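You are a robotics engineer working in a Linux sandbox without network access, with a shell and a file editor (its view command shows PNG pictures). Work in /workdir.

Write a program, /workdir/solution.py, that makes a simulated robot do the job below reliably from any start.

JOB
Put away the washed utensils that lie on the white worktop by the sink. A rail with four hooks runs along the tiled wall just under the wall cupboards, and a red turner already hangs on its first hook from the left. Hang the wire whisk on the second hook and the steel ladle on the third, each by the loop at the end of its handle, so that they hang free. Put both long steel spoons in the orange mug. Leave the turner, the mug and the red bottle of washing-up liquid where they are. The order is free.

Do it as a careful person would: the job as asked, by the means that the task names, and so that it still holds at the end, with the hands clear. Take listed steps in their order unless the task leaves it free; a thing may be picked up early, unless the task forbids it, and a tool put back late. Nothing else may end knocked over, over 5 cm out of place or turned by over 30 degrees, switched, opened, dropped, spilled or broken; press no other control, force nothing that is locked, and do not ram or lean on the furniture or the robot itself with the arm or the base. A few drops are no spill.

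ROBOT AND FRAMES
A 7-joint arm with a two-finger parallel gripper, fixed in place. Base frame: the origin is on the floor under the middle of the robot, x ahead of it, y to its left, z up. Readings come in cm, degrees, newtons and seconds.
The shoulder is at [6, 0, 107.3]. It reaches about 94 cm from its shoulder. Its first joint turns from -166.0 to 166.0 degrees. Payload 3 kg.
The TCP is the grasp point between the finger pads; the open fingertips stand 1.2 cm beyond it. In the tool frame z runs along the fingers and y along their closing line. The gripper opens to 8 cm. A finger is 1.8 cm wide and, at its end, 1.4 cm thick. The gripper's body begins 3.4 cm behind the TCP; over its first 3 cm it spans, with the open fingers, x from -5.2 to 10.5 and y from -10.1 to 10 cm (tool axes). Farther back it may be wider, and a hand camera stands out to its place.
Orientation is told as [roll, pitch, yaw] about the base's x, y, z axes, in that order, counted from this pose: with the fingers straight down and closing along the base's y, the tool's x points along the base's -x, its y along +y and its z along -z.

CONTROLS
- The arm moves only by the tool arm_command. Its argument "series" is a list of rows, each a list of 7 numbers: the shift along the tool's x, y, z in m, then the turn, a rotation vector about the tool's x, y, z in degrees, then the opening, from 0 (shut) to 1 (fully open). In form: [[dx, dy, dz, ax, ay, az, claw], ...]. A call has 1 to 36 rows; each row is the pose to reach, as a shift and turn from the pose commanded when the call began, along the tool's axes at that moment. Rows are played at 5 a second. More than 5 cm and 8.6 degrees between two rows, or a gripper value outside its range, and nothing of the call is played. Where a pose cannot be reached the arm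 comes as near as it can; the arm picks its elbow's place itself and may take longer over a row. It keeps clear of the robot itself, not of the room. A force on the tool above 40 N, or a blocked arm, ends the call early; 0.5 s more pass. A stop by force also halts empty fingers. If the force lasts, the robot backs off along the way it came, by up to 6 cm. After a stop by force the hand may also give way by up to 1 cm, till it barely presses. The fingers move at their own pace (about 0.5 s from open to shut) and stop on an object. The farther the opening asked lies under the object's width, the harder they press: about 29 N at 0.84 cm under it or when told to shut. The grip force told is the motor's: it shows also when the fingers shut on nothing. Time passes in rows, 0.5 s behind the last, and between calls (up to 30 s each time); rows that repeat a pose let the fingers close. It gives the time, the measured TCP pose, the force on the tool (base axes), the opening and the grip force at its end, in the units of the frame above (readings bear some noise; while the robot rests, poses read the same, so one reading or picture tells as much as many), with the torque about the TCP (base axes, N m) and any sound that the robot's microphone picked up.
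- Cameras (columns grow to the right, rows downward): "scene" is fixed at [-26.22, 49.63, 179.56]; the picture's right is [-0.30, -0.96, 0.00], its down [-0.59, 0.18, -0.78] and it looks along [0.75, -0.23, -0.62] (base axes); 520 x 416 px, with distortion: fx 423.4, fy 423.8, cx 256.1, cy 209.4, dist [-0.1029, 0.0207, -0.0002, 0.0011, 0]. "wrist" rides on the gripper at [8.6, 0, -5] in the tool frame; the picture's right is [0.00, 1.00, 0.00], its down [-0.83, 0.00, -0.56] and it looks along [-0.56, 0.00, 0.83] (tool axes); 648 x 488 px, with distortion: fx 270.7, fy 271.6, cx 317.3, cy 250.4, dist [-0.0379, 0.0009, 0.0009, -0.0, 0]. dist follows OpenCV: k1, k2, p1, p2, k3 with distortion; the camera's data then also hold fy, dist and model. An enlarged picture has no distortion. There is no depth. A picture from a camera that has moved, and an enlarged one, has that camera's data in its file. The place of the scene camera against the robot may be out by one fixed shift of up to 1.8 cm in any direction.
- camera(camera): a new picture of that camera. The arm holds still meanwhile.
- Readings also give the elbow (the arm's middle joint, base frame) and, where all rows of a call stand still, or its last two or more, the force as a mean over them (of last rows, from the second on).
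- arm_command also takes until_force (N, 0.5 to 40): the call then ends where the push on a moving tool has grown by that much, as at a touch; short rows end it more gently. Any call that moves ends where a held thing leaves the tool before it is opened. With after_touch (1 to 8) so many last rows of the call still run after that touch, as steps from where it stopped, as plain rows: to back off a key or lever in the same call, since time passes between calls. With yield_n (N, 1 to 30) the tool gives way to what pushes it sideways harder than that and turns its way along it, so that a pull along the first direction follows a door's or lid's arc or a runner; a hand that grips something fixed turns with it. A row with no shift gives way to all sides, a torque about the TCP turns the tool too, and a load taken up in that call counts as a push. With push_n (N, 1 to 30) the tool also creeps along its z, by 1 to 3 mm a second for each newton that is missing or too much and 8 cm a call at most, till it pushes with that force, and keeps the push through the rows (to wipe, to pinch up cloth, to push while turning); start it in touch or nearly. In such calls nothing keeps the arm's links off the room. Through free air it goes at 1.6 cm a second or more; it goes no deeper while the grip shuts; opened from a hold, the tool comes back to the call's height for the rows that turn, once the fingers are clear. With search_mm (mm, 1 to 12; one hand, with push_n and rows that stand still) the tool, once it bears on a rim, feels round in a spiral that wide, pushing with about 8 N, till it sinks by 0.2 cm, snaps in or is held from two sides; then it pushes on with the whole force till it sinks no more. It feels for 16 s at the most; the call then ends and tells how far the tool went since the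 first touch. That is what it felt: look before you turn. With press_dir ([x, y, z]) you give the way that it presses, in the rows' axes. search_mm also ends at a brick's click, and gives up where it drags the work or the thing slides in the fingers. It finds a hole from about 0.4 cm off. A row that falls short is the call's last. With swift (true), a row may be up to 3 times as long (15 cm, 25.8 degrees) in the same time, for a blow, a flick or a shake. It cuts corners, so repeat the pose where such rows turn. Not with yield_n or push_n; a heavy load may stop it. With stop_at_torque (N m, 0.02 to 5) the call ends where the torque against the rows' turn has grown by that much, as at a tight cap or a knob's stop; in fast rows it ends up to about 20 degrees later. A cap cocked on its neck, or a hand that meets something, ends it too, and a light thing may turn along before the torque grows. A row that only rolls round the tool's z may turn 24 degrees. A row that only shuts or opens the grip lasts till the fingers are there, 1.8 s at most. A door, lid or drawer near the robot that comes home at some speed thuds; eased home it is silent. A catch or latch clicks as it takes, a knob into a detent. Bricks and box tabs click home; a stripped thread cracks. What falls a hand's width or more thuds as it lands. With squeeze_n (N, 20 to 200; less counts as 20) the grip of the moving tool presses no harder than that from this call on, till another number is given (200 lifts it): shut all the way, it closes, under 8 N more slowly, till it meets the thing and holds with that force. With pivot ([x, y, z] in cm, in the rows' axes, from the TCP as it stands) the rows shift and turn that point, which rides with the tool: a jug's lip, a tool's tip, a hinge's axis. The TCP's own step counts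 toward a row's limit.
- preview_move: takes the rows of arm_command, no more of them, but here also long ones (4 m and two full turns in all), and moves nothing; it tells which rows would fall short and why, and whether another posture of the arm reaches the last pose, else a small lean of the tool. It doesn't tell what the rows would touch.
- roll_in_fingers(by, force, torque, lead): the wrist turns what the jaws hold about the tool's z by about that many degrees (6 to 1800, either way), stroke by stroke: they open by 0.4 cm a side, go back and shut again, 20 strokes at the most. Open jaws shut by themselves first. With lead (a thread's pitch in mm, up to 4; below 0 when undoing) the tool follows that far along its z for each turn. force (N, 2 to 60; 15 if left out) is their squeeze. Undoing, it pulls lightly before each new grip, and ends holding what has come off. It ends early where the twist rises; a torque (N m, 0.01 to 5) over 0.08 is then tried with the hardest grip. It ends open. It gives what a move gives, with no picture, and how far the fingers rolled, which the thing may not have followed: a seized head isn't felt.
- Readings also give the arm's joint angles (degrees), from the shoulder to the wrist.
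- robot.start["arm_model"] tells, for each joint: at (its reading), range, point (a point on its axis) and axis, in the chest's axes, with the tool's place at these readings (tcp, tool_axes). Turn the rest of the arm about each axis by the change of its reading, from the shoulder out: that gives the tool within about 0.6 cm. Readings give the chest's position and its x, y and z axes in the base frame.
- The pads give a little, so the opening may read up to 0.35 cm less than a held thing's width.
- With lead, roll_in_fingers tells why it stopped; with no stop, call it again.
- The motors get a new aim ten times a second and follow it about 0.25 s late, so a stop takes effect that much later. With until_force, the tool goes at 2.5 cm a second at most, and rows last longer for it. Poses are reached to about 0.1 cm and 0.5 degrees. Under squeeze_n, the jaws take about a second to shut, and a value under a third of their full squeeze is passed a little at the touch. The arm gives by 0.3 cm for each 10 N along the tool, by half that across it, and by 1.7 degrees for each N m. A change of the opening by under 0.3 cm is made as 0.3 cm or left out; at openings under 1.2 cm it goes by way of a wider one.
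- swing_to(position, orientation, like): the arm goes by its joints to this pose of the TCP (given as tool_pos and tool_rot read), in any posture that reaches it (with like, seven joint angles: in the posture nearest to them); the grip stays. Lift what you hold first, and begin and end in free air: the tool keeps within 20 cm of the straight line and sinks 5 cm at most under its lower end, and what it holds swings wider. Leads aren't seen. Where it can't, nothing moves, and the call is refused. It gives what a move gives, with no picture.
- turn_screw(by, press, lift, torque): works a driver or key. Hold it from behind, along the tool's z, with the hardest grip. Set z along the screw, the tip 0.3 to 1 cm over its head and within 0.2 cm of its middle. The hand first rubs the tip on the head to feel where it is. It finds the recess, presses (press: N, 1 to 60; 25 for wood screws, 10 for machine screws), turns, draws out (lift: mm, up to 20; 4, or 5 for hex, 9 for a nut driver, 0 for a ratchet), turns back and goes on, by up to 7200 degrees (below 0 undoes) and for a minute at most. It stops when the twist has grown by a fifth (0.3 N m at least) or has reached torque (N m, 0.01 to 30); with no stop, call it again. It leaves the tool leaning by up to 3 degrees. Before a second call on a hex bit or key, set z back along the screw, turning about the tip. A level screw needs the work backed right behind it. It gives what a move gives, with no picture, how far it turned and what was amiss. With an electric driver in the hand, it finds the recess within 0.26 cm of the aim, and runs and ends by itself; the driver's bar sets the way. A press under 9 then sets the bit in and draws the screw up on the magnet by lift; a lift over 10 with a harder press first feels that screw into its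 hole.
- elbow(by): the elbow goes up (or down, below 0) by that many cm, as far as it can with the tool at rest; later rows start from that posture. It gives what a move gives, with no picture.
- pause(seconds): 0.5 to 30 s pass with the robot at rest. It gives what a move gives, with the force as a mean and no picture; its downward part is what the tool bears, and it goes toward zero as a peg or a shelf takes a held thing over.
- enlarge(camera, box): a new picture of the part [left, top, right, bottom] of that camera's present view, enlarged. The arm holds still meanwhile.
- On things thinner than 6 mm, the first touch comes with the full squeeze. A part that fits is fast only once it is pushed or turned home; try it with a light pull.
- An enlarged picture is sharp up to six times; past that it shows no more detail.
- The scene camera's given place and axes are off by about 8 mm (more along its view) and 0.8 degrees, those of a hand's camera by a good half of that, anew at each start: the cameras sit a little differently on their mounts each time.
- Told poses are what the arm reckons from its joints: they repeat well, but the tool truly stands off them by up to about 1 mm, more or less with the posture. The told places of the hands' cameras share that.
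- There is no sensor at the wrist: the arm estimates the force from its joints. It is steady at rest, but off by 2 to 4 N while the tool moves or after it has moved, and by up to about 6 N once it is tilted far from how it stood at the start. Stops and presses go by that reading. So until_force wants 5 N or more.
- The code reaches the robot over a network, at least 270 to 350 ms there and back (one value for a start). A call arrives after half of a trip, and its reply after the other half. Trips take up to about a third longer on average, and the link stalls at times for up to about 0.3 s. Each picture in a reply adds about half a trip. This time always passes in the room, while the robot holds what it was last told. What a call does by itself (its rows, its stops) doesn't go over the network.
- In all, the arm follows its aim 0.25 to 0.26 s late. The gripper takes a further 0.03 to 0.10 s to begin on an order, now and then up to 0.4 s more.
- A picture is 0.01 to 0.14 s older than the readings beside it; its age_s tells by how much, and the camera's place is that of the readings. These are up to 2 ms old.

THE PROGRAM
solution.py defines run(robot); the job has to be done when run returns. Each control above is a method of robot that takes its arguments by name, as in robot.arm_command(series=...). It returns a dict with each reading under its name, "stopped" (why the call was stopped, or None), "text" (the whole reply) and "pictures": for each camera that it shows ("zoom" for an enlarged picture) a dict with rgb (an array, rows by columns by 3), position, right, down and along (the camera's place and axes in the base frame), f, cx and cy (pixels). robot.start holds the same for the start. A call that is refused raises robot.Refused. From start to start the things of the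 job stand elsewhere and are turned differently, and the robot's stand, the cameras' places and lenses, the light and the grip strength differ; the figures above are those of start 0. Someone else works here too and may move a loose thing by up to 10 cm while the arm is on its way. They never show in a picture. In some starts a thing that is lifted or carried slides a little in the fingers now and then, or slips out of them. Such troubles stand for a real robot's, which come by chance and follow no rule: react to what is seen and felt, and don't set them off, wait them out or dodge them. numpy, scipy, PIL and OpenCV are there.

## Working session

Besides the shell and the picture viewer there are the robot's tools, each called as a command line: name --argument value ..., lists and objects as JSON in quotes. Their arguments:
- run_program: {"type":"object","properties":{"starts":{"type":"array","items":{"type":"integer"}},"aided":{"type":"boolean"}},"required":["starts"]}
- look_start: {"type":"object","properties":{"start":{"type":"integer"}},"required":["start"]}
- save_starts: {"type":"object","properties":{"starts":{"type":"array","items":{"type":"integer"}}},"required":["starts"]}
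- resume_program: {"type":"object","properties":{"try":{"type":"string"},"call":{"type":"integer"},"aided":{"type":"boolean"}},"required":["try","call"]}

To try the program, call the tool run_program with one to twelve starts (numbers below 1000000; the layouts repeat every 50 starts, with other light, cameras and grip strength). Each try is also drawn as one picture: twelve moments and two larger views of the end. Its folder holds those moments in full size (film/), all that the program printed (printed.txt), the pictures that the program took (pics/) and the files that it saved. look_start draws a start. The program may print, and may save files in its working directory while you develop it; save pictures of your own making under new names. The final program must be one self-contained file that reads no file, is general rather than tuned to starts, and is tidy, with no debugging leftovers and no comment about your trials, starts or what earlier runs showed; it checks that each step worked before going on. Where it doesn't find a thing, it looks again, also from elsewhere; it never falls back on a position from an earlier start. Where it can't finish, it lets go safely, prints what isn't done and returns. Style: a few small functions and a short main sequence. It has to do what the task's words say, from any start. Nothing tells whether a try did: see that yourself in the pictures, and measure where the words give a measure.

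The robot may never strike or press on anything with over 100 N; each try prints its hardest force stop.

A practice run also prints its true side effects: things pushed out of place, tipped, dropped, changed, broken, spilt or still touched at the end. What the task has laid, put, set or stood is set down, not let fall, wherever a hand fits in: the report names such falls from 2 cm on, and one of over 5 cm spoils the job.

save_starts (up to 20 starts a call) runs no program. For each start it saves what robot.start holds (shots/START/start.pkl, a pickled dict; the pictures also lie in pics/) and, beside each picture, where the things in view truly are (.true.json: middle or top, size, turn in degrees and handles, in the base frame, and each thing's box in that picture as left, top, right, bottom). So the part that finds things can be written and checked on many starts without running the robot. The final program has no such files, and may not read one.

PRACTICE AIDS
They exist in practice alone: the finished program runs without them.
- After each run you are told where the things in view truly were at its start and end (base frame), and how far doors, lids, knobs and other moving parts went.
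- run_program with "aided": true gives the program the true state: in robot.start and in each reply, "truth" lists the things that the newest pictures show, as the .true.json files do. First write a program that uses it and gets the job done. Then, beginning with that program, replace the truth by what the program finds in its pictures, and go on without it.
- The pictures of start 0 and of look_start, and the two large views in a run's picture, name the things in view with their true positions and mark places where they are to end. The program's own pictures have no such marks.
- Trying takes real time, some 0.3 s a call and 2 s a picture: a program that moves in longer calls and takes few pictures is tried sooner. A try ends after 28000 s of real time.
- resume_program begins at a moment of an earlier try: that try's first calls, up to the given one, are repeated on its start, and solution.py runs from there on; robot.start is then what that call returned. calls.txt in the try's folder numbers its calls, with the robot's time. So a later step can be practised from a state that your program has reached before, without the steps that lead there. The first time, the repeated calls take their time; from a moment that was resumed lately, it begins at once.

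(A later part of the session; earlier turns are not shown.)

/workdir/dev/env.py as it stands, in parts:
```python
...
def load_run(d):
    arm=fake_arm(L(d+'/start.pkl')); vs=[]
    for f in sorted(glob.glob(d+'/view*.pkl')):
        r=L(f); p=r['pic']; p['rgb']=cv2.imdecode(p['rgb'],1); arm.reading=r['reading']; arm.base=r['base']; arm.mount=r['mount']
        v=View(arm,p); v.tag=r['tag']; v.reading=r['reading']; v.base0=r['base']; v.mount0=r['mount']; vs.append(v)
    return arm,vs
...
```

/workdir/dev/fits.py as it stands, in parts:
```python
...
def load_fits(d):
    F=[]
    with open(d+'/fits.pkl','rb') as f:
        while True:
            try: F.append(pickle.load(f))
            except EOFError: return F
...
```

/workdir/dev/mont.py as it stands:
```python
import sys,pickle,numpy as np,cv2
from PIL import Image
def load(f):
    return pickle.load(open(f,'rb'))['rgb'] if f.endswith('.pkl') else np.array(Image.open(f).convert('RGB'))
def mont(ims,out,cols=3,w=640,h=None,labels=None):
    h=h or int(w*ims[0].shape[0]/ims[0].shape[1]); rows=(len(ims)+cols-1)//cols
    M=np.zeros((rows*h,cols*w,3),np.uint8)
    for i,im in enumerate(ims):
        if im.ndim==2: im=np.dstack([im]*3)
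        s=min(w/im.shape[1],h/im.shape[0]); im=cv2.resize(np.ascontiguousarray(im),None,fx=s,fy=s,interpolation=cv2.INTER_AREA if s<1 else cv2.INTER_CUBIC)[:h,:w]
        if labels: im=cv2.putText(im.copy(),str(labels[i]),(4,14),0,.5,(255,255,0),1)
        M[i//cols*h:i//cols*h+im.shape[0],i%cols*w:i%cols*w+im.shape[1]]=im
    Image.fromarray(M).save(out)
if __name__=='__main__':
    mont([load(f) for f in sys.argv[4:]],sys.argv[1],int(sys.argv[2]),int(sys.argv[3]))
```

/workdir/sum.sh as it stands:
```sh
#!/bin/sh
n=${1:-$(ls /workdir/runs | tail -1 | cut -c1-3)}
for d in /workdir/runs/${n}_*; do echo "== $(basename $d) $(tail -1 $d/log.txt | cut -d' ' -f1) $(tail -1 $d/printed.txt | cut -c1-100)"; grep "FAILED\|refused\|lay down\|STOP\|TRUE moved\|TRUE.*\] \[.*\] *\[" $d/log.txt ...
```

run_program --starts '[100,103,106,109,112,115]' --aided true

```text
start 100: the program ran to its end; ended at 591 s after 324 calls; force stops 0; side effects: none; picture: runs/038_start100/film.png
truly, at the start (base frame, cm): long spoon middle [64.1, -4.2, 91.2], turned 153.0 degrees; mug middle [74.0, -10.1, 95.6], turned -127.0 degrees; whisk middle [47.9, 41.2, 93.7], turned -130.0 degrees; ladle middle [45.3, 25.5, 95.4], turned -135.0 degrees; long spoon middle [51.9, 2.8, 91.2], turned 112.0 degrees
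truly, at the end (base frame, cm): long spoon middle [74.0, -11.3, 100.0], turned 9.0 degrees; mug middle [74.0, -10.0, 95.6], turned -126.0 degrees; whisk middle [52.8, 67.8, 128.3], turned -45.0 degrees; ladle middle [62.7, 60.1, 127.5], turned 120.0 degrees; long spoon middle [75.0, -11.9, 100.0], turned 8.0 degrees; purifier temperature dial middle [80.5, -10.7, 122.5], turned to -0.0 degrees (shut 0.0, open 120.0); hot water unlock key middle [86.7, -15.8, 119.0], slid to -0.0 (shut 0.0, open 0.2); purifier full cup key middle [86.7, -15.8, 122.0], slid to -0.0 (shut 0.0, open 0.2); purifier half cup key middle [86.7, -15.8, 125.0], slid to -0.0 (shut 0.0, open 0.2); food waste dryer stop key middle [78.0, 9.4, 98.0], slid to -0.0 (shut 0.0, open 0.2); waste dryer lid middle [84.0, 18.9, 113.8], turned to -0.0 degrees (shut 0.0, open 95.0); food waste dryer start key middle [74.5, 13.0, 98.0], slid to -0.0 (shut 0.0, open 0.2); food waste dryer middle [84.1, 19.1, 101.0], turned -45.0 degrees
truly, parts that move: tap spout turns from 0 (shut) to 60 (open) degrees: 0 at the start, 0 to 0 on the way, 0 at the end; purifier temperature dial turns from 0 (shut) to 120 (open) degrees: -0 at the start, -0 to -0 on the way, -0 at the end; waste dryer lid turns from 0 (shut) to 95 (open) degrees: -0 at the start, -0 to -0 on the way, -0 at the end; food waste dryer start key slides from 0 (shut) to 2 (open) mm: -0 at the start, -0 to -0 on the way, -0 at the end; food waste dryer stop key slides from 0 (shut) to 2 (open) mm: -0 at the start, -0 to -0 on the way, -0 at the end; purifier half cup key slides from 0 (shut) to 2 (open) mm: -0 at the start, -0 to -0 on the way, -0 at the end; purifier full cup key slides from 0 (shut) to 2 (open) mm: -0 at the start, -0 to -0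 on the way, -0 at the end; hot water unlock key slides from 0 (shut) to 2 (open) mm: -0 at the start, -0 to -0 on the way, -0 at the end
All is put away.

start 103: the program ran to its end; ended at 732 s after 377 calls; force stops 0; side effects: none; picture: runs/038_start103/film.png
truly, at the start (base frame, cm): long spoon middle [41.9, -35.5, 91.2], turned 143.0 degrees; mug middle [39.0, -65.3, 95.6], turned -101.0 degrees; whisk middle [55.0, 2.0, 93.7], turned 180.0 degrees; ladle middle [55.0, -9.0, 95.4], turned 180.0 degrees; long spoon middle [58.7, -28.3, 91.2], turned -1.0 degrees
truly, at the end (base frame, cm): long spoon middle [37.2, -66.3, 100.1], turned -45.0 degrees; mug middle [39.0, -65.3, 95.6], turned -101.0 degrees; whisk middle [90.4, 15.6, 128.3], turned -84.0 degrees; ladle middle [91.8, 3.1, 127.5], turned 74.0 degrees; long spoon middle [37.3, -65.3, 100.0], turned -41.0 degrees; purifier temperature dial middle [54.4, -59.5, 122.5], turned to -0.0 degrees (shut 0.0, open 120.0); purifier full cup key middle [55.1, -67.5, 122.0], slid to -0.0 (shut 0.0, open 0.2); hot water unlock key middle [55.1, -67.5, 119.0], slid to -0.0 (shut 0.0, open 0.2); purifier half cup key middle [55.1, -67.5, 125.0], slid to -0.0 (shut 0.0, open 0.2); food waste dryer stop key middle [66.8, -43.5, 98.0], slid to -0.0 (shut 0.0, open 0.2); waste dryer lid middle [77.8, -41.0, 113.8], turned to -0.0 degrees (shut 0.0, open 95.0)
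truly, parts that move: waste dryer lid turns from 0 (shut) to 95 (open) degrees: -0 at the start, -0 to -0 on the way, -0 at the end; food waste dryer start key slides from 0 (shut) to 2 (open) mm: -0 at the start, -0 to -0 on the way, -0 at the end; purifier temperature dial turns from 0 (shut) to 120 (open) degrees: -0 at the start, -0 to -0 on the way, -0 at the end; purifier half cup key slides from 0 (shut) to 2 (open) mm: -0 at the start, -0 to -0 on the way, -0 at the end; purifier full cup key slides from 0 (shut) to 2 (open) mm: -0 at the start, -0 to -0 on the way, -0 at the end; hot water unlock key slides from 0 (shut) to 2 (open) mm: -0 at the start, -0 to -0 on the way, -0 at the end; food waste dryer stop key slides from 0 (shut) to 2 (open) mm: -0 at the start, -0 to -0 on the way, -0 at the end; tap spout turns from 0 (shut) to 60 (open) degrees: 0 at the start, 0 to 0 on the way, 0 at the end
Trouble: the arm stopped: stopped in row 3: the held thing left the tool; the commanded pose is now the measured one
All is put away.

start 106: the program ran to its end; ended at 586 s after 298 calls; force stops 0; side effects: none; picture: runs/038_start106/film.png
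truly, at the start (base frame, cm): long spoon middle [44.3, 1.6, 91.2], turned 163.0 degrees; mug middle [60.8, -17.2, 95.6], turned 142.0 degrees; whisk middle [30.4, 33.2, 93.7], turned -135.0 degrees; ladle middle [38.2, 25.5, 95.4], turned -135.0 degrees; long spoon middle [55.8, 16.3, 91.2], turned -150.0 degrees
truly, at the end (base frame, cm): long spoon middle [63.0, -18.7, 101.0], turned 41.0 degrees; mug middle [58.8, -15.3, 95.6], turned 144.0 degrees; whisk middle [45.8, 67.9, 128.3], turned -39.0 degrees; ladle middle [55.6, 60.2, 127.5], turned 118.0 degrees; long spoon middle [62.7, -18.5, 99.7], turned 42.0 degrees; purifier temperature dial middle [73.5, -10.7, 122.5], turned to -0.0 degrees (shut 0.0, open 120.0); purifier full cup key middle [79.7, -15.8, 122.0], slid to -0.0 (shut 0.0, open 0.2); hot water unlock key middle [79.7, -15.8, 119.0], slid to -0.0 (shut 0.0, open 0.2); purifier half cup key middle [79.7, -15.8, 125.0], slid to -0.0 (shut 0.0, open 0.2); food waste dryer stop key middle [71.0, 9.5, 98.0], slid to -0.0 (shut 0.0, open 0.2); food waste dryer start key middle [67.4, 13.0, 98.0], slid to -0.0 (shut 0.0, open 0.2); waste dryer lid middle [76.9, 19.0, 113.8], turned to -0.0 degrees (shut 0.0, open 95.0); food waste dryer middle [77.1, 19.1, 101.0], turned -45.0 degrees
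truly, parts that move: tap spout turns from 0 (shut) to 60 (open) degrees: 0 at the start, 0 to 0 on the way, 0 at the end; waste dryer lid turns from 0 (shut) to 95 (open) degrees: -0 at the start, -0 to -0 on the way, -0 at the end; food waste dryer start key slides from 0 (shut) to 2 (open) mm: -0 at the start, -0 to -0 on the way, -0 at the end; food waste dryer stop key slides from 0 (shut) to 2 (open) mm: -0 at the start, -0 to -0 on the way, -0 at the end; purifier temperature dial turns from 0 (shut) to 120 (open) degrees: -0 at the start, -0 to -0 on the way, -0 at the end; purifier half cup key slides from 0 (shut) to 2 (open) mm: -0 at the start, -0 to -0 on the way, -0 at the end; purifier full cup key slides from 0 (shut) to 2 (open) mm: -0 at the start, -0 to -0 on the way, -0 at the end; hot water unlock key slides from 0 (shut) to 2 (open) mm: -0 at the start, -0 to -0 on the way, -0 at the end
All is put away.

start 109: the program ran to its end; ended at 602 s after 314 calls; force stops 1, the hardest at 45 N; side effects: none; picture: runs/038_start109/film.png
truly, at the start (base frame, cm): long spoon middle [38.6, 4.6, 91.2], turned 50.0 degrees; mug middle [54.3, -7.5, 95.6], turned -168.0 degrees; whisk middle [30.6, 47.6, 93.7], turned 58.0 degrees; ladle middle [30.1, 25.0, 95.4], turned -120.0 degrees; long spoon middle [54.1, 20.3, 91.2], turned 41.0 degrees
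truly, at the end (base frame, cm): long spoon middle [56.7, -10.3, 99.8], turned 22.0 degrees; mug middle [54.3, -7.6, 95.6], turned -168.0 degrees; whisk middle [38.7, 75.0, 128.3], turned -40.0 degrees; ladle middle [48.6, 67.2, 127.5], turned 119.0 degrees; long spoon middle [58.6, -9.6, 100.1], turned 33.0 degrees; purifier temperature dial middle [66.4, -3.6, 122.5], turned to -0.0 degrees (shut 0.0, open 120.0); purifier full cup key middle [72.6, -8.7, 122.0], slid to -0.0 (shut 0.0, open 0.2); hot water unlock key middle [72.6, -8.7, 119.0], slid to -0.0 (shut 0.0, open 0.2); purifier half cup key middle [72.6, -8.7, 125.0], slid to -0.0 (shut 0.0, open 0.2); food waste dryer stop key middle [63.9, 16.5, 98.0], slid to -0.0 (shut 0.0, open 0.2); food waste dryer start key middle [60.4, 20.0, 98.0], slid to -0.0 (shut 0.0, open 0.2); waste dryer lid middle [69.8, 26.0, 113.8], turned to -0.0 degrees (shut 0.0, open 95.0); food waste dryer middle [70.0, 26.2, 101.0], turned -45.0 degrees
truly, parts that move: tap spout turns from 0 (shut) to 60 (open) degrees: 0 at the start, 0 to 0 on the way, 0 at the end; waste dryer lid turns from 0 (shut) to 95 (open) degrees: -0 at the start, -0 to -0 on the way, -0 at the end; food waste dryer start key slides from 0 (shut) to 2 (open) mm: -0 at the start, -0 to -0 on the way, -0 at the end; purifier temperature dial turns from 0 (shut) to 120 (open) degrees: -0 at the start, -0 to -0 on the way, -0 at the end; purifier half cup key slides from 0 (shut) to 2 (open) mm: -0 at the start, -0 to -0 on the way, -0 at the end; purifier full cup key slides from 0 (shut) to 2 (open) mm: -0 at the start, -0 to -0 on the way, -0 at the end; hot water unlock key slides from 0 (shut) to 2 (open) mm: -0 at the start, -0 to -0 on the way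, -0 at the end; food waste dryer stop key slides from 0 (shut) to 2 (open) mm: -0 at the start, -0 to -0 on the way, -0 at the end
Trouble: the arm stopped: stopped in row 1: the force on the tool passed its limit at 45 N (the readings are from after the stop); the commanded pose is now the measured one
All is put away.

start 112: the program ran to its end; ended at 1721 s after 926 calls; force stops 0; side effects: none; picture: runs/038_start112/film.png
truly, at the start (base frame, cm): long spoon middle [55.7, 14.8, 91.2], turned -134.0 degrees; mug middle [66.5, 17.9, 95.6], turned -48.0 degrees; whisk middle [38.8, 44.6, 93.7], turned 50.0 degrees; second utensil rail hook top [54.1, 75.3, 142.5], turned -45.0 degrees; ladle middle [45.3, 32.5, 95.4], turned -135.0 degrees; third utensil rail hook top [61.2, 68.2, 142.5], turned -45.0 degrees; long spoon middle [53.4, 20.2, 91.2], turned -135.0 degrees
truly, at the end (base frame, cm): long spoon middle [68.4, 19.6, 99.8], turned 67.0 degrees; mug middle [66.5, 18.0, 95.6], turned -48.0 degrees; whisk middle [47.7, 31.1, 93.7], turned -135.0 degrees; second utensil rail hook top [54.1, 75.3, 142.5], turned -45.0 degrees; ladle middle [62.7, 67.2, 127.5], turned 119.0 degrees; third utensil rail hook top [61.2, 68.2, 142.5], turned -45.0 degrees; long spoon middle [68.5, 18.2, 100.2], turned 63.0 degrees; purifier temperature dial middle [80.5, -3.6, 122.5], turned to -0.0 degrees (shut 0.0, open 120.0); waste dryer lid middle [84.0, 26.0, 113.8], turned to -0.0 degrees (shut 0.0, open 95.0); food waste dryer start key middle [74.5, 20.1, 98.0], slid to -0.0 (shut 0.0, open 0.2); food waste dryer stop key middle [78.0, 16.5, 98.0], slid to -0.0 (shut 0.0, open 0.2); purifier full cup key middle [86.7, -8.7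, 122.0], slid to -0.0 (shut 0.0, open 0.2); hot water unlock key middle [86.7, -8.7, 119.0], slid to -0.0 (shut 0.0, open 0.2); purifier half cup key middle [86.7, -8.7, 125.0], slid to -0.0 (shut 0.0, open 0.2); food waste dryer middle [84.1, 26.2, 101.0], turned -45.0 degrees; washing-up liquid middle [78.5, 46.0, 102.2], turned -45.0 degrees
truly, parts that move: tap spout turns from 0 (shut) to 60 (open) degrees: 0 at the start, 0 to 0 on the way, 0 at the end; food waste dryer start key slides from 0 (shut) to 2 (open) mm: -0 at the start, -0 to -0 on the way, -0 at the end; waste dryer lid turns from 0 (shut) to 95 (open) degrees: -0 at the start, -0 to -0 on the way, -0 at the end; purifier temperature dial turns from 0 (shut) to 120 (open) degrees: -0 at the start, -0 to -0 on the way, -0 at the end; food waste dryer stop key slides from 0 (shut) to 2 (open) mm: -0 at the start, -0 to -0 on the way, -0 at the end; purifier half cup key slides from 0 (shut) to 2 (open) mm: -0 at the start, -0 to -0 on the way, -0 at the end; purifier full cup key slides from 0 (shut) to 2 (open) mm: -0 at the start, -0 to -0 on the way, -0 at the end; hot water unlock key slides from 0 (shut) to 2 (open) mm: -0 at the start, -0 to -0 on the way, -0 at the end
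Trouble: the hook for the whisk can't be made out
Trouble: the hook for the whisk can't be made out
Trouble: the hook for the whisk can't be made out
Trouble: the hook for the whisk can't be made out
Trouble: the hook for the whisk can't be made out
Trouble: the hook for the whisk can't be made out
Trouble: the hook for the whisk can't be made out
Trouble: the hook for the whisk can't be made out
Trouble: the hook for the whisk can't be made out
Trouble: the whisk has shifted in the fingers
Trouble: the hook for the whisk can't be made out
Not put away: whisk

start 115: the program ran to its end; ended at 779 s after 404 calls; force stops 2, the hardest at 40 N; side effects: none; picture: runs/038_start115/film.png
truly, at the start (base frame, cm): long spoon middle [68.2, 16.8, 91.2], turned -150.0 degrees; mug middle [71.9, -9.1, 95.6], turned -45.0 degrees; whisk middle [38.2, 46.7, 93.7], turned 47.0 degrees; ladle middle [48.7, 37.7, 95.4], turned -130.0 degrees; long spoon middle [48.9, 10.3, 91.2], turned 176.0 degrees
truly, at the end (base frame, cm): long spoon middle [70.7, -10.6, 99.9], turned 30.0 degrees; mug middle [71.9, -8.8, 95.6], turned -45.0 degrees; whisk middle [52.8, 75.0, 128.3], turned -39.0 degrees; ladle middle [62.8, 67.4, 127.5], turned 111.0 degrees; long spoon middle [72.0, -10.7, 100.1], turned 33.0 degrees; purifier temperature dial middle [80.5, -3.6, 122.5], turned to -0.0 degrees (shut 0.0, open 120.0); purifier full cup key middle [86.7, -8.7, 122.0], slid to -0.0 (shut 0.0, open 0.2); hot water unlock key middle [86.7, -8.7, 119.0], slid to -0.0 (shut 0.0, open 0.2); purifier half cup key middle [86.7, -8.7, 125.0], slid to -0.0 (shut 0.0, open 0.2); food waste dryer stop key middle [78.0, 16.5, 98.0], slid to -0.0 (shut 0.0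, open 0.2); food waste dryer start key middle [74.5, 20.1, 98.0], slid to -0.0 (shut 0.0, open 0.2); waste dryer lid middle [84.0, 26.0, 113.8], turned to -0.0 degrees (shut 0.0, open 95.0); food waste dryer middle [84.1, 26.2, 101.0], turned -45.0 degrees
truly, parts that move: food waste dryer start key slides from 0 (shut) to 2 (open) mm: -0 at the start, -0 to -0 on the way, -0 at the end; waste dryer lid turns from 0 (shut) to 95 (open) degrees: -0 at the start, -0 to -0 on the way, -0 at the end; tap spout turns from 0 (shut) to 60 (open) degrees: 0 at the start, 0 to 0 on the way, 0 at the end; purifier temperature dial turns from 0 (shut) to 120 (open) degrees: -0 at the start, -0 to -0 on the way, -0 at the end; food waste dryer stop key slides from 0 (shut) to 2 (open) mm: -0 at the start, -0 to -0 on the way, -0 at the end; purifier half cup key slides from 0 (shut) to 2 (open) mm: -0 at the start, -0 to -0 on the way, -0 at the end; purifier full cup key slides from 0 (shut) to 2 (open) mm: -0 at the start, -0 to -0 on the way, -0 at the end; hot water unlock key slides from 0 (shut) to 2 (open) mm: -0 at the start, -0 to -0 on the way, -0 at the end
Trouble: the arm stopped: stopped in row 1: the force on the tool passed its limit at 40 N (the readings are from after the stop); the commanded pose is now the measured one
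Trouble: the arm stopped: stopped in row 1: the force on the tool passed its limit at 40 N (the readings are from after the stop); the commanded pose is now the measured one
All is put away.
```

```bash
cd /workdir; ./sum.sh 038; grep "hook" runs/038_start1*/log.txt | cut -c1-170
```

```text
== 038_start100 [590/1497] All is put away.
== 038_start103 [732/1795] All is put away.
[151/362] STOP pick stopped in row 3: the held thing left the tool; the commanded pose is now the measured one [0.6, 0.6, -0.9] [  80.3  -17.1  -81.2  140.9  -20.7   21.  -164. ]
[151/362] FAILED the arm stopped: stopped in row 3: the held thing left the tool; the commanded pose is now the measured one
== 038_start106 [586/1515] All is put away.
[406/1090]    TRUE moved stand_in_mug mug [-1.4  1.4  0.1]
[498/1309]    TRUE moved stand_in_mug mug [-0.8  0.8  0. ]
== 038_start109 [602/1527] All is put away.
[0/8] refused [ 92.7 -14.3   5.1  66.    1.6 128.2  98.6] [ 92.7 -14.3   5.1  66.    1.6 128.2  81.1] [ 92.7 -14.3   5.1  66.    1.6 128.2  98.6]
[363/944] STOP close_on stopped in row 1: the force on the tool passed its limit at 45 N (the readings are from af [-0.2, 0.5, -1.4] [  66.3   -8.3  -45.8  150.1   -1.8   37.6 -108.7]
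[363/944] FAILED the arm stopped: stopped in row 1: the force on the tool passed its limit at 45 N (the readings are from after the stop); the commanded pose is now the measured one
== 038_start112 [1720/3689] Not put away: whisk
[97/254] FAILED the hook for the whisk can't be made out
[195/494] FAILED the hook for the whisk can't be made out
[296/720] FAILED the hook for the whisk can't be made out
[672/1654] FAILED the hook for the whisk can't be made out
[793/1917] FAILED the hook for the whisk can't be made out
[924/2195] FAILED the hook for the whisk can't be made out
[1040/2400] FAILED the hook for the whisk can't be made out
[1178/2646] FAILED the hook for the whisk can't be made out
[1294/2851] FAILED the hook for the whisk can't be made out
[1506/3256] FAILED the whisk has shifted in the fingers
[1508/3260] lay down whisk [-22.   -26.    91.98   0.     4.1    0.  ]
[1643/3519] FAILED the hook for the whisk can't be made out
== 038_start115 [778/1897] All is put away.
[352/897] STOP close_on stopped in row 1: the force on the tool passed its limit at 40 N (the readings are from af [-0.4, 0.7, 0.2] [-69.  -17.9  91.5 142.   20.2  41.7 100.1]
[352/897] FAILED the arm stopped: stopped in row 1: the force on the tool passed its limit at 40 N (the readings are from after the stop); the commanded pose is now the measured one
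[446/1110] STOP close_on stopped in row 1: the force on the tool passed its limit at 40 N (the readings are from af [-1.0, 1.1, 0.6] [110.8  30.9 -88.3 140.4  36.5  47.6  88.5]
[446/1110] FAILED the arm stopped: stopped in row 1: the force on the tool passed its limit at 40 N (the readings are from after the stop); the commanded pose is now the measured one
runs/038_start100/log.txt:[94/245] hook whisk 0.51 [  0.18  -0.47 142.61] [6, 7]
runs/038_start100/log.txt:[192/513] hook again 0.51 [ 0.21 -0.11 -0.01] [16, 17, 18]
runs/038_start100/log.txt:[246/637] hook ladle 0.65 [  0.1  -10.48 142.6 ] [21, 22]
runs/038_start103/log.txt:[96/235] hook whisk 0.86 [  0.07  -0.1  142.47] [5, 6]
runs/038_start103/log.txt:[241/576] hook whisk 0.91 [  0.08  -0.22 142.3 ] [18, 19]
runs/038_start103/log.txt:[330/804] hook again 0.43 [-0.01 -0.04  0.01] [28, 29, 30]
runs/038_start103/log.txt:[381/932] hook ladle 0.95 [ -0.   -10.06 142.32] [33, 34]
runs/038_start103/log.txt:[432/1060]    TRUE in hand come_to_hook [ 3.14 -0.14 -3.01  8.66 -0.09 -0.33] [-0.14 -0.01 -0.14 -0.11 -0.06 -0.28]
runs/038_start106/log.txt:[99/261] hook whisk 0.72 [ -0.44  -0.33 142.43] [6, 7]
runs/038_start106/log.txt:[186/506] hook again 0.42 [ 0.08 -0.13  0.03] [16, 17, 18]
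runs/038_start106/log.txt:[237/628] hook ladle 0.75 [ -0.38 -10.23 142.44] [21, 22]
runs/038_start109/log.txt:[93/256] hook whisk 0.90 [ -0.13   0.05 142.39] [6, 7]
runs/038_start109/log.txt:[164/456] hook again 0.67 [ 0.03 -0.12  0.02] [16, 17, 18]
runs/038_start109/log.txt:[212/566] hook ladle 0.95 [ -0.04  -9.9  142.32] [21, 22]
runs/038_start112/log.txt:[97/254] hook whisk 0.21 [ -0.06  -0.81 142.63] [6, 7]
runs/038_start112/log.txt:[97/254] FAILED the hook for the whisk can't be made out
runs/038_start112/log.txt:[195/494] hook whisk 0.31 [ -0.04  -0.12 142.37] [13, 14]
runs/038_start112/log.txt:[195/494] FAILED the hook for the whisk can't be made out
runs/038_start112/log.txt:[296/720] hook whisk 0.33 [  0.15  -0.24 142.28] [19, 20]
runs/038_start112/log.txt:[296/720] FAILED the hook for the whisk can't be made out
runs/038_start112/log.txt:[393/942] hook ladle 0.54 [  0.01 -10.13 142.44] [26, 27]
runs/038_start112/log.txt:[672/1654] hook whisk 0.27 [  0.06  -0.13 142.3 ] [46, 47]
runs/038_start112/log.txt:[672/1654] FAILED the hook for the whisk can't be made out
runs/038_start112/log.txt:[793/1917] hook whisk 0.26 [ -0.16  -0.57 142.4 ] [54, 55]
runs/038_start112/log.txt:[793/1917] FAILED the hook for the whisk can't be made out
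runs/038_start112/log.txt:[924/2195] hook whisk 0.30 [  0.06  -0.19 142.51] [63, 64]
runs/038_start112/log.txt:[924/2195] FAILED the hook for the whisk can't be made out
runs/038_start112/log.txt:[1040/2400] hook whisk 0.28 [ -0.36  -0.83 142.42] [71, 72]
runs/038_start112/log.txt:[1040/2400] FAILED the hook for the whisk can't be made out
runs/038_start112/log.txt:[1178/2646] hook whisk 0.27 [ -0.03  -0.13 142.39] [80, 81]
runs/038_start112/log.txt:[1178/2646] FAILED the hook for the whisk can't be made out
runs/038_start112/log.txt:[1294/2851] hook whisk 0.24 [ -0.26  -0.21 142.49] [88, 89]
runs/038_start112/log.txt:[1294/2851] FAILED the hook for the whisk can't be made out
runs/038_start112/log.txt:[1439/3132] hook whisk 0.37 [  0.08  -0.19 142.3 ] [97, 98]
runs/038_start112/log.txt:[1643/3519] hook whisk 0.30 [ -0.41  -0.26 142.38] [115, 116]
runs/038_start112/log.txt:[1643/3519] FAILED the hook for the whisk can't be made out
runs/038_start115/log.txt:[102/256] hook whisk 0.66 [  0.01  -0.67 142.52] [6, 7]
runs/038_start115/log.txt:[174/455] hook again 0.52 [ 0.1  -0.02  0.09] [16, 17, 18]
runs/038_start115/log.txt:[226/574] hook ladle 0.75 [ -0.03 -10.67 142.45] [21, 22]
```

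```bash
cd /workdir/dev && cat t_v.py; ./py t_v.py 3 600 038_112:6,7,13,14,97,98
```

```text
from fits import *
# usage: cols width run:spec ...   spec = vN (view) or N (fit on view N, last one)
ims=[];lab=[];cache={}
for a in sys.argv[3:]:
    r,specs=a.split(':'); d=glob.glob('../runs/'+r.replace('_','_start'))[0]
    if d not in cache: cache[d]=(*load_run(d),load_fits(d))
    arm,vs,F=cache[d]
    for sp in specs.split(','):
        if sp[0]=='v': ims.append(vs[int(sp[1:])].rgb); lab.append(r+' '+sp); continue
        i=int(sp.rstrip('c')); f=[f for f in F if i in f['ids']][-1]
        ims.append(overlay(arm,vs,f,i,30*(sp[-1]=='c'))); lab.append('%s %s v%d %.2f'%(r,f['by'],i,f['score']))
mont(ims,'/workdir/v/a.png',int(sys.argv[1]),int(sys.argv[2]),int(int(sys.argv[2])*.753),labels=lab)
```

View /workdir/v/a.png

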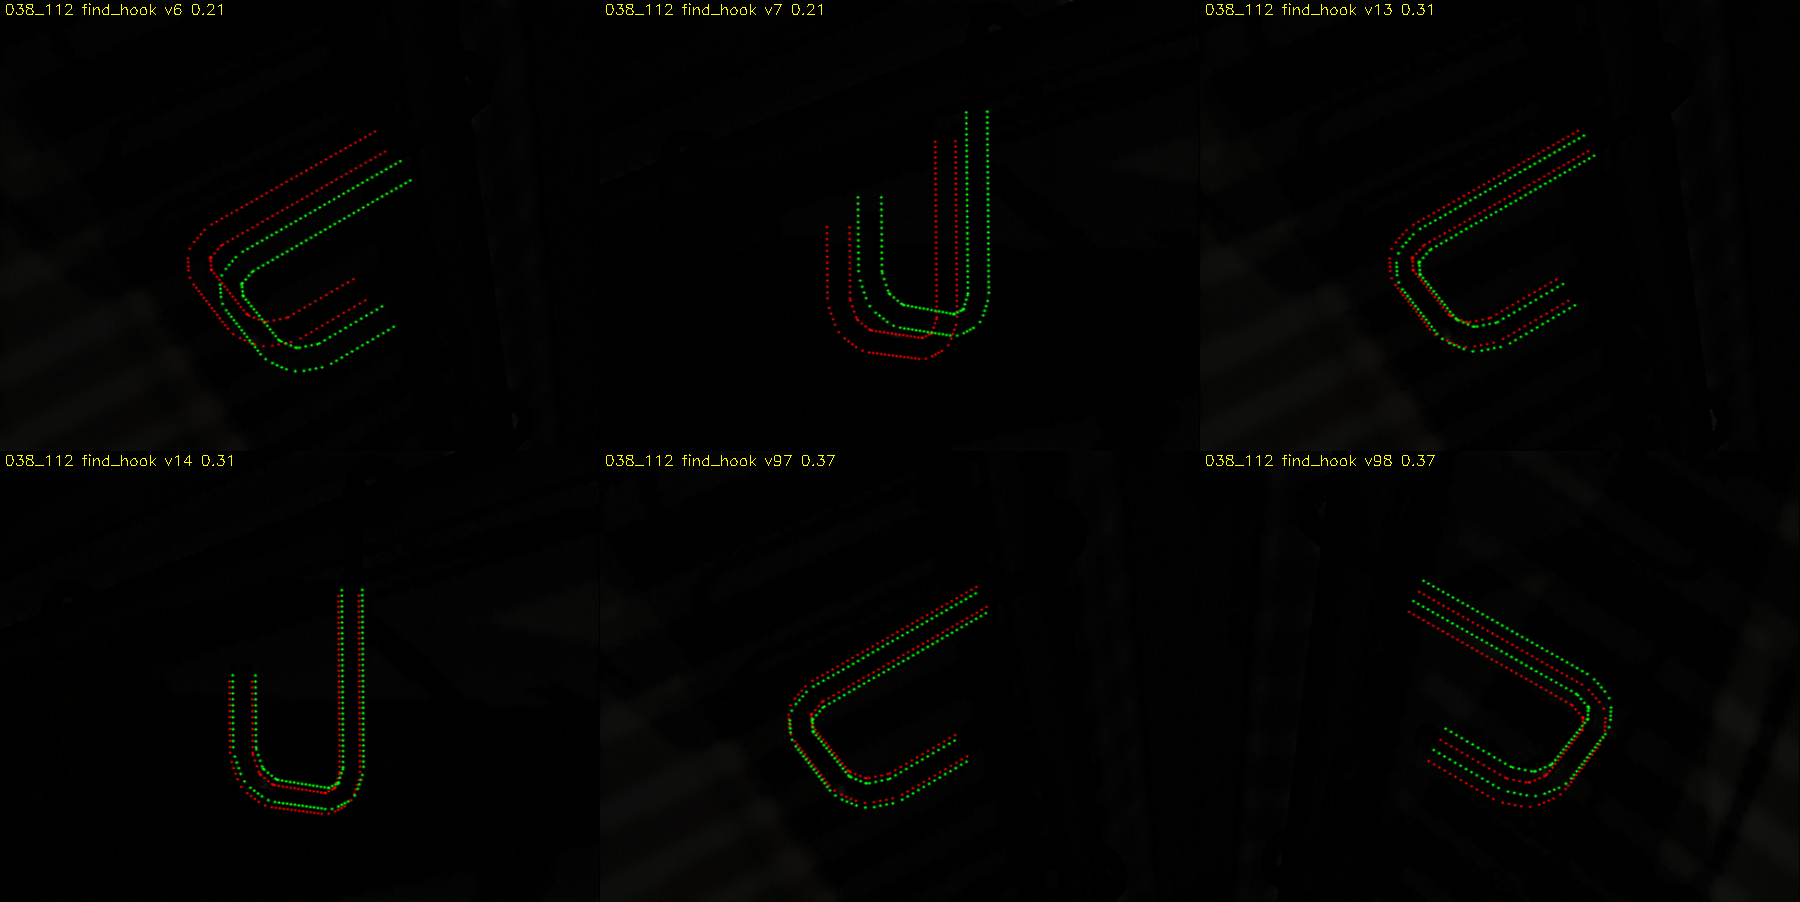

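```bash
cd /workdir/dev && cat fits.py; cat > /tmp/t3.py <<'E'
from fits import *
arm,vs=load_run('../runs/038_start112')
ims=[];lab=[]
for i in (6,7,13,14,26,27,97,98,0):
    g=vs[i].rgb; print(i,np.percentile(g,[1,10,50,90,99]))
    ims.append(np.clip(g*(25. if i else 1),0,255).astype(np.uint8)); lab.append(str(i))
mont(ims,'/workdir/v/a.png',3,600,452,labels=lab)
for d in sorted(glob.glob('../runs/03[128]_*')):
    arm,vs=load_run(d); F=load_fits(d)
    for f in F:
        if f['by'] in('find_hook',): print(d[8:],'%.2f'%f['score'],[np.percentile(vs[i].rgb,[10,50,90]) for i in f['ids']])
E
./py /tmp/t3.py
```

```text
from env import *
def load_fits(d):
    F=[]
    with open(d+'/fits.pkl','rb') as f:
        while True:
            try: F.append(pickle.load(f))
            except EOFError: return F
def overlay(arm,vs,f,i,crop=None):
    arm.base,arm.mount=f['base'],f['mount']; v=vs[i].in_hand() if f['riding'] else vs[i]
    im=draw(v,f['outline'],f['start'],col=(255,0,0),rad=.7); im=draw(v,f['outline'],f['T'],im,rad=.9)
    if crop:
        p=v.project(carry(f['T'],f['outline'][:,:3]))[0]; lo=np.clip(p.min(0)-crop,0,None).astype(int); hi=(p.max(0)+crop).astype(int)
        if (hi>lo+5).all() and lo[0]<im.shape[1]-5 and lo[1]<im.shape[0]-5: im=im[lo[1]:hi[1],lo[0]:hi[0]]
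    return im
if __name__=='__main__':
    d=sys.argv[1]; arm,vs=load_run(d); F=load_fits(d)
    if len(sys.argv)==2:
        for k,f in enumerate(F):
            if len(f['ids'])>1 or f['by'] not in('settle','refine_kitchen') or f['ids'][0]>3: print(k,f['by'],f['ids'],'%.2f'%f['score'],as_six(between(f['start'],f['T'])))
    else:
        ims=[];lab=[]
        for a in sys.argv[4:]:
            if a[0]=='v': ims.append(vs[int(a[1:])].rgb); lab.append(a+' '+vs[int(a[1:])].tag); continue
            k=int(a.rstrip('c')); f=F[k]
            for i in f['ids']: ims.append(overlay(arm,vs,f,i,30*(a[-1]=='c'))); lab.append('%d %s v%d %.2f'%(k,f['by'],i,f['score']))
        mont(ims,'/workdir/v/a.png',int(sys.argv[2]),int(sys.argv[3]),int(int(sys.argv[3])*.753),labels=lab)
6 [ 0.  0.  1.  6. 12.]
7 [0. 0. 1. 3. 5.]
13 [ 0.  0.  2.  7. 14.]
14 [0. 0. 1. 3. 7.]
26 [ 0.  0.  2.  9. 13.]
27 [ 33.  55.  93. 119. 147.]
97 [ 0.  0.  1.  7. 13.]
98 [ 0.  0.  2.  6. 15.]
0 [ 11.  64. 124. 169. 187.]
031_start55 0.65 [array([ 50.,  82., 102.]), array([ 49.,  89., 115.])]
031_start55 0.64 [array([50., 80., 98.]), array([ 46.,  80., 105.])]
031_start55 0.67 [array([ 52.,  82., 100.]), array([ 45.,  81., 106.])]
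031_start55 0.63 [array([ 54.,  87., 106.]), array([ 46.,  81., 106.])]
031_start55 0.74 [array([ 51.,  85., 104.]), array([ 50.,  84., 109.])]
031_start55 0.57 [array([48., 80., 98.]), array([ 47.,  82., 108.])]
031_start55 0.67 [array([43., 73., 89.]), array([ 53.,  90., 117.])]
031_start55 0.67 [array([46., 77., 95.]), array([ 48.,  83., 108.])]
031_start55 0.70 [array([ 48.,  82., 100.]), array([ 51.,  87., 112.])]
031_start64 1.02 [array([30., 71., 90.]), array([ 62., 109., 135.])]
031_start64 1.04 [array([24., 73., 94.]), array([ 62., 102., 129.])]
031_start68 0.84 [array([23., 59., 81.]), array([ 52.,  89., 116.])]
031_start68 0.62 [array([ 52.,  84., 112.]), array([ 55.,  92., 119.])]
031_start68 0.64 [array([ 52.,  87., 111.]), array([ 47.,  79., 102.])]
031_start68 0.75 [array([ 46.,  78., 102.]), array([ 56.,  92., 118.])]
031_start72 0.84 [array([ 39.,  83., 100.]), array([ 68., 119., 150.])]
031_start72 0.62 [array([ 67., 106., 124.]), array([ 62., 109., 136.])]
031_start72 0.68 [array([ 70., 110., 127.]), array([ 64., 110., 139.])]
031_start72 0.59 [array([ 72., 113., 131.]), array([ 67., 111., 136.])]
031_start72 0.66 [array([ 66., 103., 120.]), array([ 67., 113., 140.])]
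031_start73 0.67 [array([49., 81., 99.]), array([ 48.,  91., 115.])]
031_start73 0.64 [array([47., 77., 94.]), array([ 51.,  87., 112.])]
031_start76 0.70 [array([ 58.,  94., 110.]), array([ 64., 108., 128.])]
031_start76 0.54 [array([ 58.,  92., 107.]), array([ 51.,  89., 105.])]
031_start76 0.52 [array([ 55.,  90., 104.]), array([50., 83., 99.])]
032_start51 0.66 [array([ 55.,  88., 107.]), array([ 53.,  93., 120.])]
032_start51 0.66 [array([ 51.,  86., 103.]), array([ 53.,  92., 119.])]
032_start54 0.61 [array([ 53.,  86., 104.]), array([ 45.,  82., 106.])]
032_start54 0.65 [array([ 52.,  84., 100.]), array([ 49.,  86., 109.])]
032_start54 0.74 [array([ 53.,  86., 103.]), array([ 51.,  91., 115.])]
032_start54 0.71 [array([ 50.,  84., 101.]), array([ 51.,  91., 116.])]
032_start54 0.65 [array([46., 79., 96.]), array([ 44.,  79., 100.])]
032_start54 0.61 [array([ 50.,  86., 103.]), array([ 47.,  84., 103.])]
032_start54 0.63 [array([47., 81., 97.]), array([ 52.,  93., 119.])]
032_start56 0.83 [array([29., 66., 85.]), array([ 54., 100., 131.])]
032_start56 0.92 [array([33., 73., 93.]), array([ 58., 107., 140.])]
032_start56 0.71 [array([ 54.,  90., 112.]), array([ 57.,  98., 128.])]
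032_start56 0.64 [array([ 58.,  95., 118.]), array([ 56.,  98., 128.])]
032_start56 0.56 [array([ 56.,  90., 113.]), array([ 54.,  92., 116.])]
032_start56 0.67 [array([ 58.,  95., 119.]), array([ 56.,  97., 128.])]
032_start57 0.62 [array([ 58.,  90., 112.]), array([ 54.,  97., 125.])]
032_start57 0.61 [array([ 57.,  89., 110.]), array([ 59.,  98., 127.])]
032_start57 0.74 [array([ 63.,  99., 123.]), array([ 57.,  95., 124.])]
032_start58 0.64 [array([46., 76., 92.]), array([ 44.,  82., 104.])]
032_start58 0.63 [array([45., 74., 90.]), array([ 49.,  83., 104.])]
032_start58 0.69 [array([46., 76., 91.]), array([ 48.,  82., 103.])]
032_start59 0.84 [array([ 34.,  80., 104.]), array([ 66., 114., 150.])]
032_start59 0.61 [array([ 64., 105., 132.]), array([ 66., 108., 144.])]
032_start60 0.66 [array([ 46.,  76., 102.]), array([ 46.,  82., 110.])]
032_start60 0.60 [array([ 49.,  79., 108.]), array([ 49.,  86., 113.])]
032_start60 0.70 [array([ 52.,  85., 110.]), array([ 48.,  79., 107.])]
038_start100 0.51 [array([0., 3., 8.]), array([ 80., 137., 173.])]
038_start100 0.65 [array([ 84., 127., 159.]), array([ 81., 127., 165.])]
038_start103 0.86 [array([ 34.,  76., 100.]), array([ 56., 103., 136.])]
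038_start103 0.91 [array([33., 72., 94.]), array([ 62., 113., 145.])]
038_start103 0.95 [array([30., 76., 96.]), array([ 55.,  94., 119.])]
038_start106 0.72 [array([41., 70., 88.]), array([ 40.,  77., 101.])]
038_start106 0.75 [array([49., 78., 98.]), array([40., 72., 96.])]
038_start109 0.90 [array([29., 71., 88.]), array([ 55.,  96., 122.])]
038_start109 0.95 [array([28., 68., 81.]), array([ 58.,  99., 126.])]
038_start112 0.21 [array([0., 1., 6.]), array([0., 1., 3.])]
038_start112 0.31 [array([0., 2., 7.]), array([0., 1., 3.])]
038_start112 0.33 [array([0., 2., 8.]), array([0., 1., 3.])]
038_start112 0.54 [array([0., 2., 9.]), array([ 55.,  93., 119.])]
038_start112 0.27 [array([0., 2., 8.]), array([0., 1., 4.])]
038_start112 0.26 [array([0., 1., 6.]), array([0., 1., 5.])]
038_start112 0.30 [array([0., 2., 7.]), array([0., 1., 4.])]
038_start112 0.28 [array([0., 2., 7.]), array([0., 1., 5.])]
038_start112 0.27 [array([0., 1., 7.]), array([0., 1., 4.])]
038_start112 0.24 [array([0., 1., 6.]), array([0., 1., 5.])]
038_start112 0.37 [array([0., 1., 7.]), array([0., 2., 6.])]
038_start112 0.30 [array([0., 1., 6.]), array([0., 1., 5.])]
038_start115 0.66 [array([ 59.,  91., 114.]), array([ 53.,  91., 121.])]
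038_start115 0.75 [array([ 66., 100., 123.]), array([ 60.,  97., 126.])]
```

View /workdir/v/a.png

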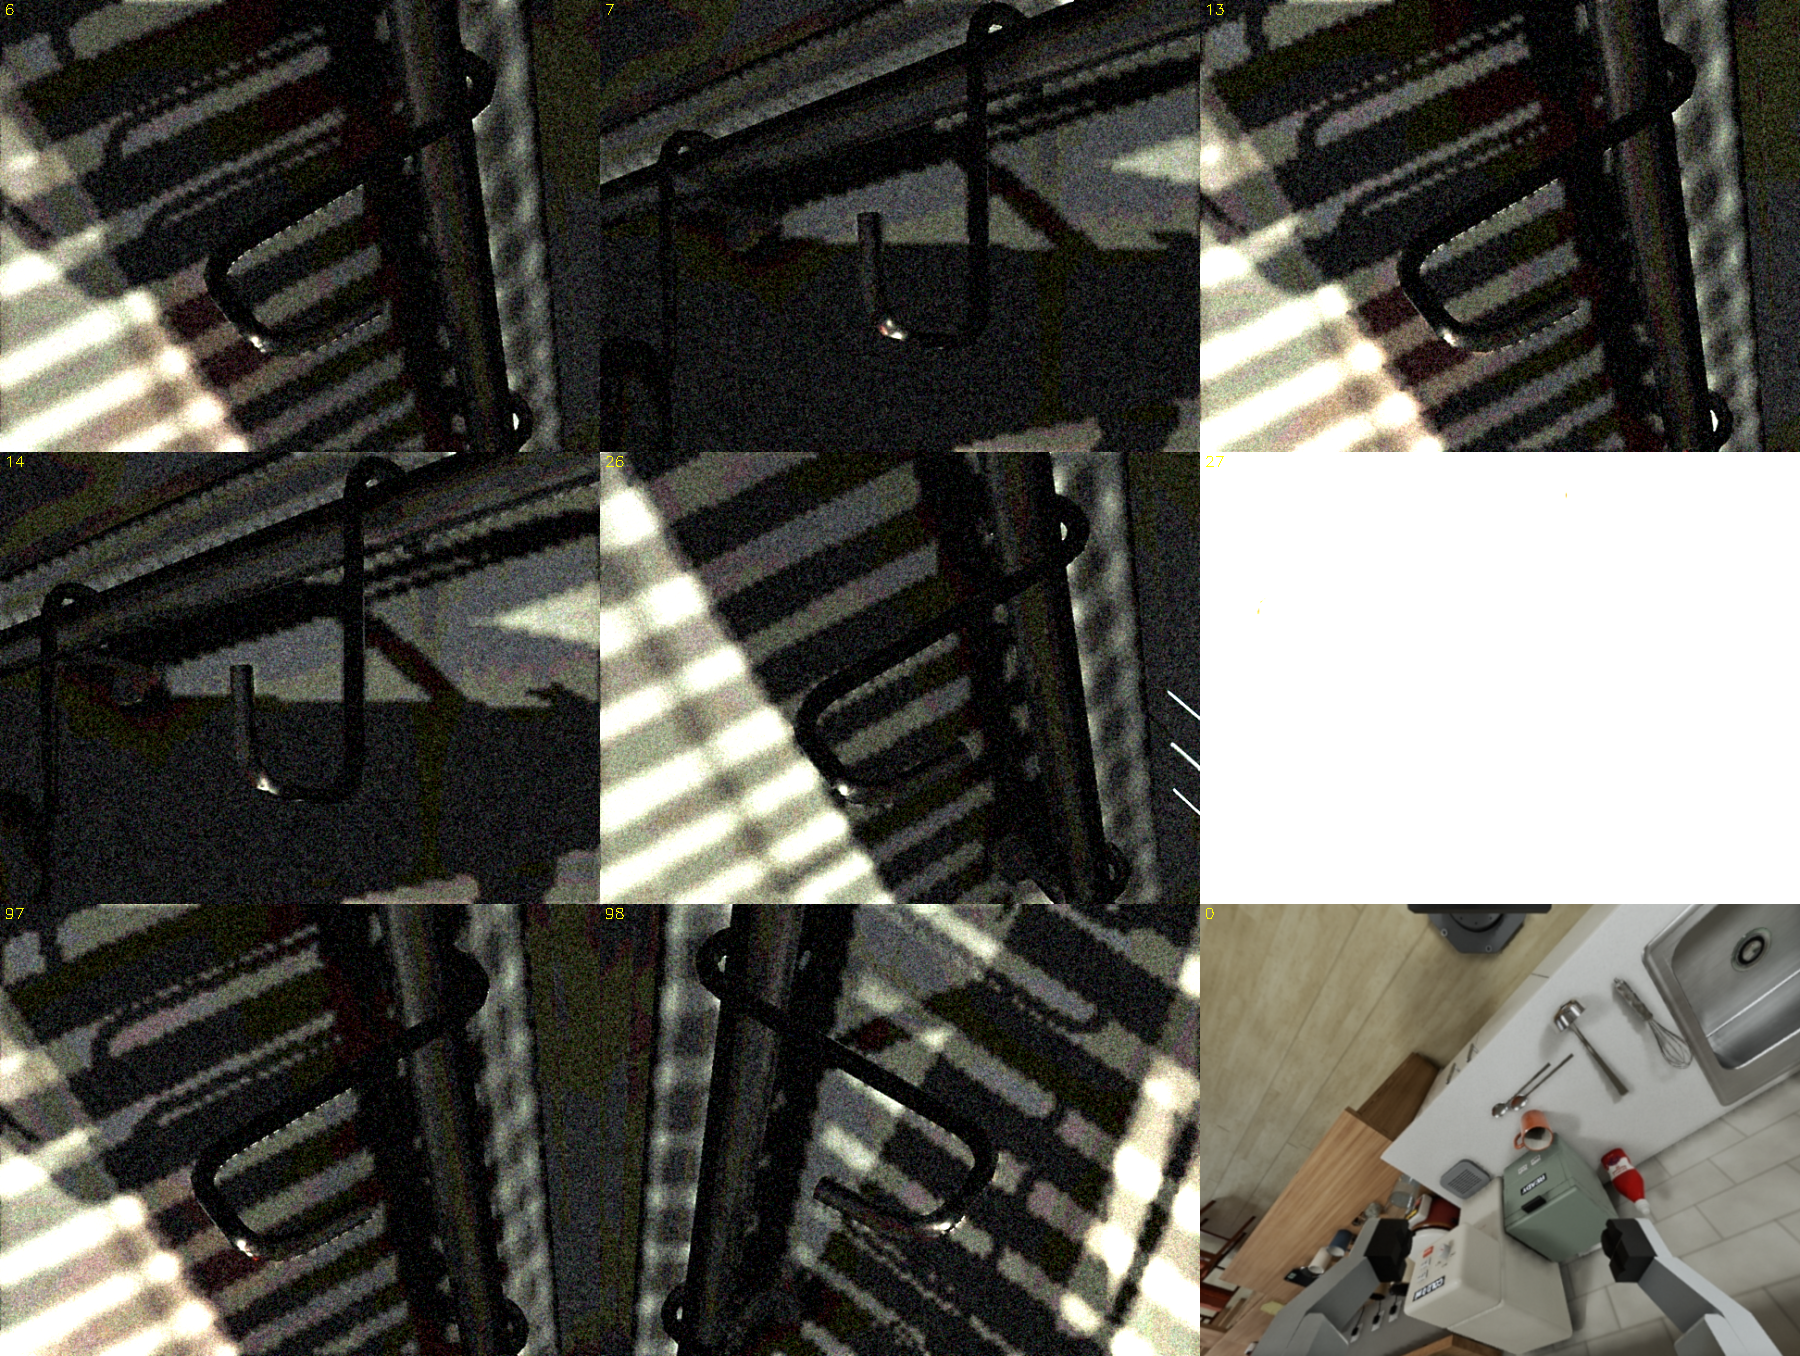

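```bash
cd /workdir/dev && ls ../runs/038_start112/pics | head -8; ls ../runs/038_start112/pics | wc -l; sed -n 1,60p ../runs/038_start112/calls.txt | cut -c1-140; cat > /tmp/t4.py <<'E'
from env import *
for d in sorted(glob.glob('../runs/038_*')):
    arm,vs=load_run(d)
    print(d,[(i,v.tag,int(np.median(v.rgb))) for i,v in enumerate(vs) if np.median(v.rgb)<45])
    print([(f[-14:],int(np.median(cv2.imread(f)))) for f in sorted(glob.glob(d+'/pics/*wrist.png')) if np.median(cv2.imread(f))<45])
E
./py /tmp/t4.py
```

```text
000_scene.json
000_scene.png
000_wrist.json
000_wrist.png
001_wrist.json
001_wrist.png
007_wrist.json
007_wrist.png
252
1 0.2 s camera
2 3.8 s swing_to
3 5.3 s swing_to
4 6.7 s swing_to
5 8.2 s swing_to
6 8.5 s camera
7 11.9 s arm_command
8 14.3 s swing_to
9 15.8 s swing_to
10 17.2 s swing_to
11 19.4 s swing_to
12 19.7 s camera
13 21.6 s swing_to
14 23.2 s swing_to
15 23.5 s camera
16 25.9 s swing_to
17 27.2 s swing_to
18 27.6 s camera
19 29.4 s swing_to
20 30.9 s swing_to
21 31.2 s camera
22 62.5 s swing_to
23 64.0 s swing_to
24 65.5 s swing_to
25 67.1 s swing_to
26 68.4 s swing_to
27 69.7 s swing_to
28 71.0 s swing_to
29 73.1 s swing_to
30 73.4 s enlarge
31 75.2 s swing_to
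32 77.4 s swing_to
33 78.8 s swing_to
34 80.2 s swing_to
35 81.6 s swing_to
36 83.1 s swing_to
37 84.5 s swing_to
38 85.9 s swing_to
39 87.3 s swing_to
40 88.8 s swing_to
41 90.2 s swing_to
42 91.7 s swing_to
43 93.1 s swing_to
44 94.5 s swing_to
45 96.0 s swing_to
46 97.4 s swing_to
47 97.7 s enlarge
48 99.9 s arm_command
49 101.9 s swing_to
50 103.3 s swing_to
51 104.7 s swing_to
52 106.0 s swing_to
53 107.4 s swing_to
54 108.7 s swing_to
55 110.1 s swing_to
56 111.5 s swing_to
57 111.8 s camera
58 113.4 s swing_to
59 114.7 s swing_to
60 116.0 s swing_to
../runs/038_start100 [(6, 'find_hook', 3)]
[]
../runs/038_start103 []
[]
../runs/038_start106 []
[]
../runs/038_start109 []
[]
../runs/038_start112 [(6, 'find_hook', 1), (7, 'find_hook', 1), (13, 'find_hook', 2), (14, 'find_hook', 1), (19, 'find_hook', 2), (20, 'find_hook', 1), (26, 'find_hook', 2), (46, 'find_hook', 2), (47, 'find_hook', 1), (54, 'find_hook', 1), (55, 'find_hook', 1), (63, 'find_hook', 2), (64, 'find_hook', 1), (71, 'find_hook', 2), (72, 'find_hook', 1), (80, 'find_hook', 1), (81, 'find_hook', 1), (88, 'find_hook', 1), (89, 'find_hook', 1), (97, 'find_hook', 1), (98, 'find_hook', 2), (106, 'see_held', 4), (115, 'find_hook', 1), (116, 'find_hook', 1)]
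[]
../runs/038_start115 []
[]
```

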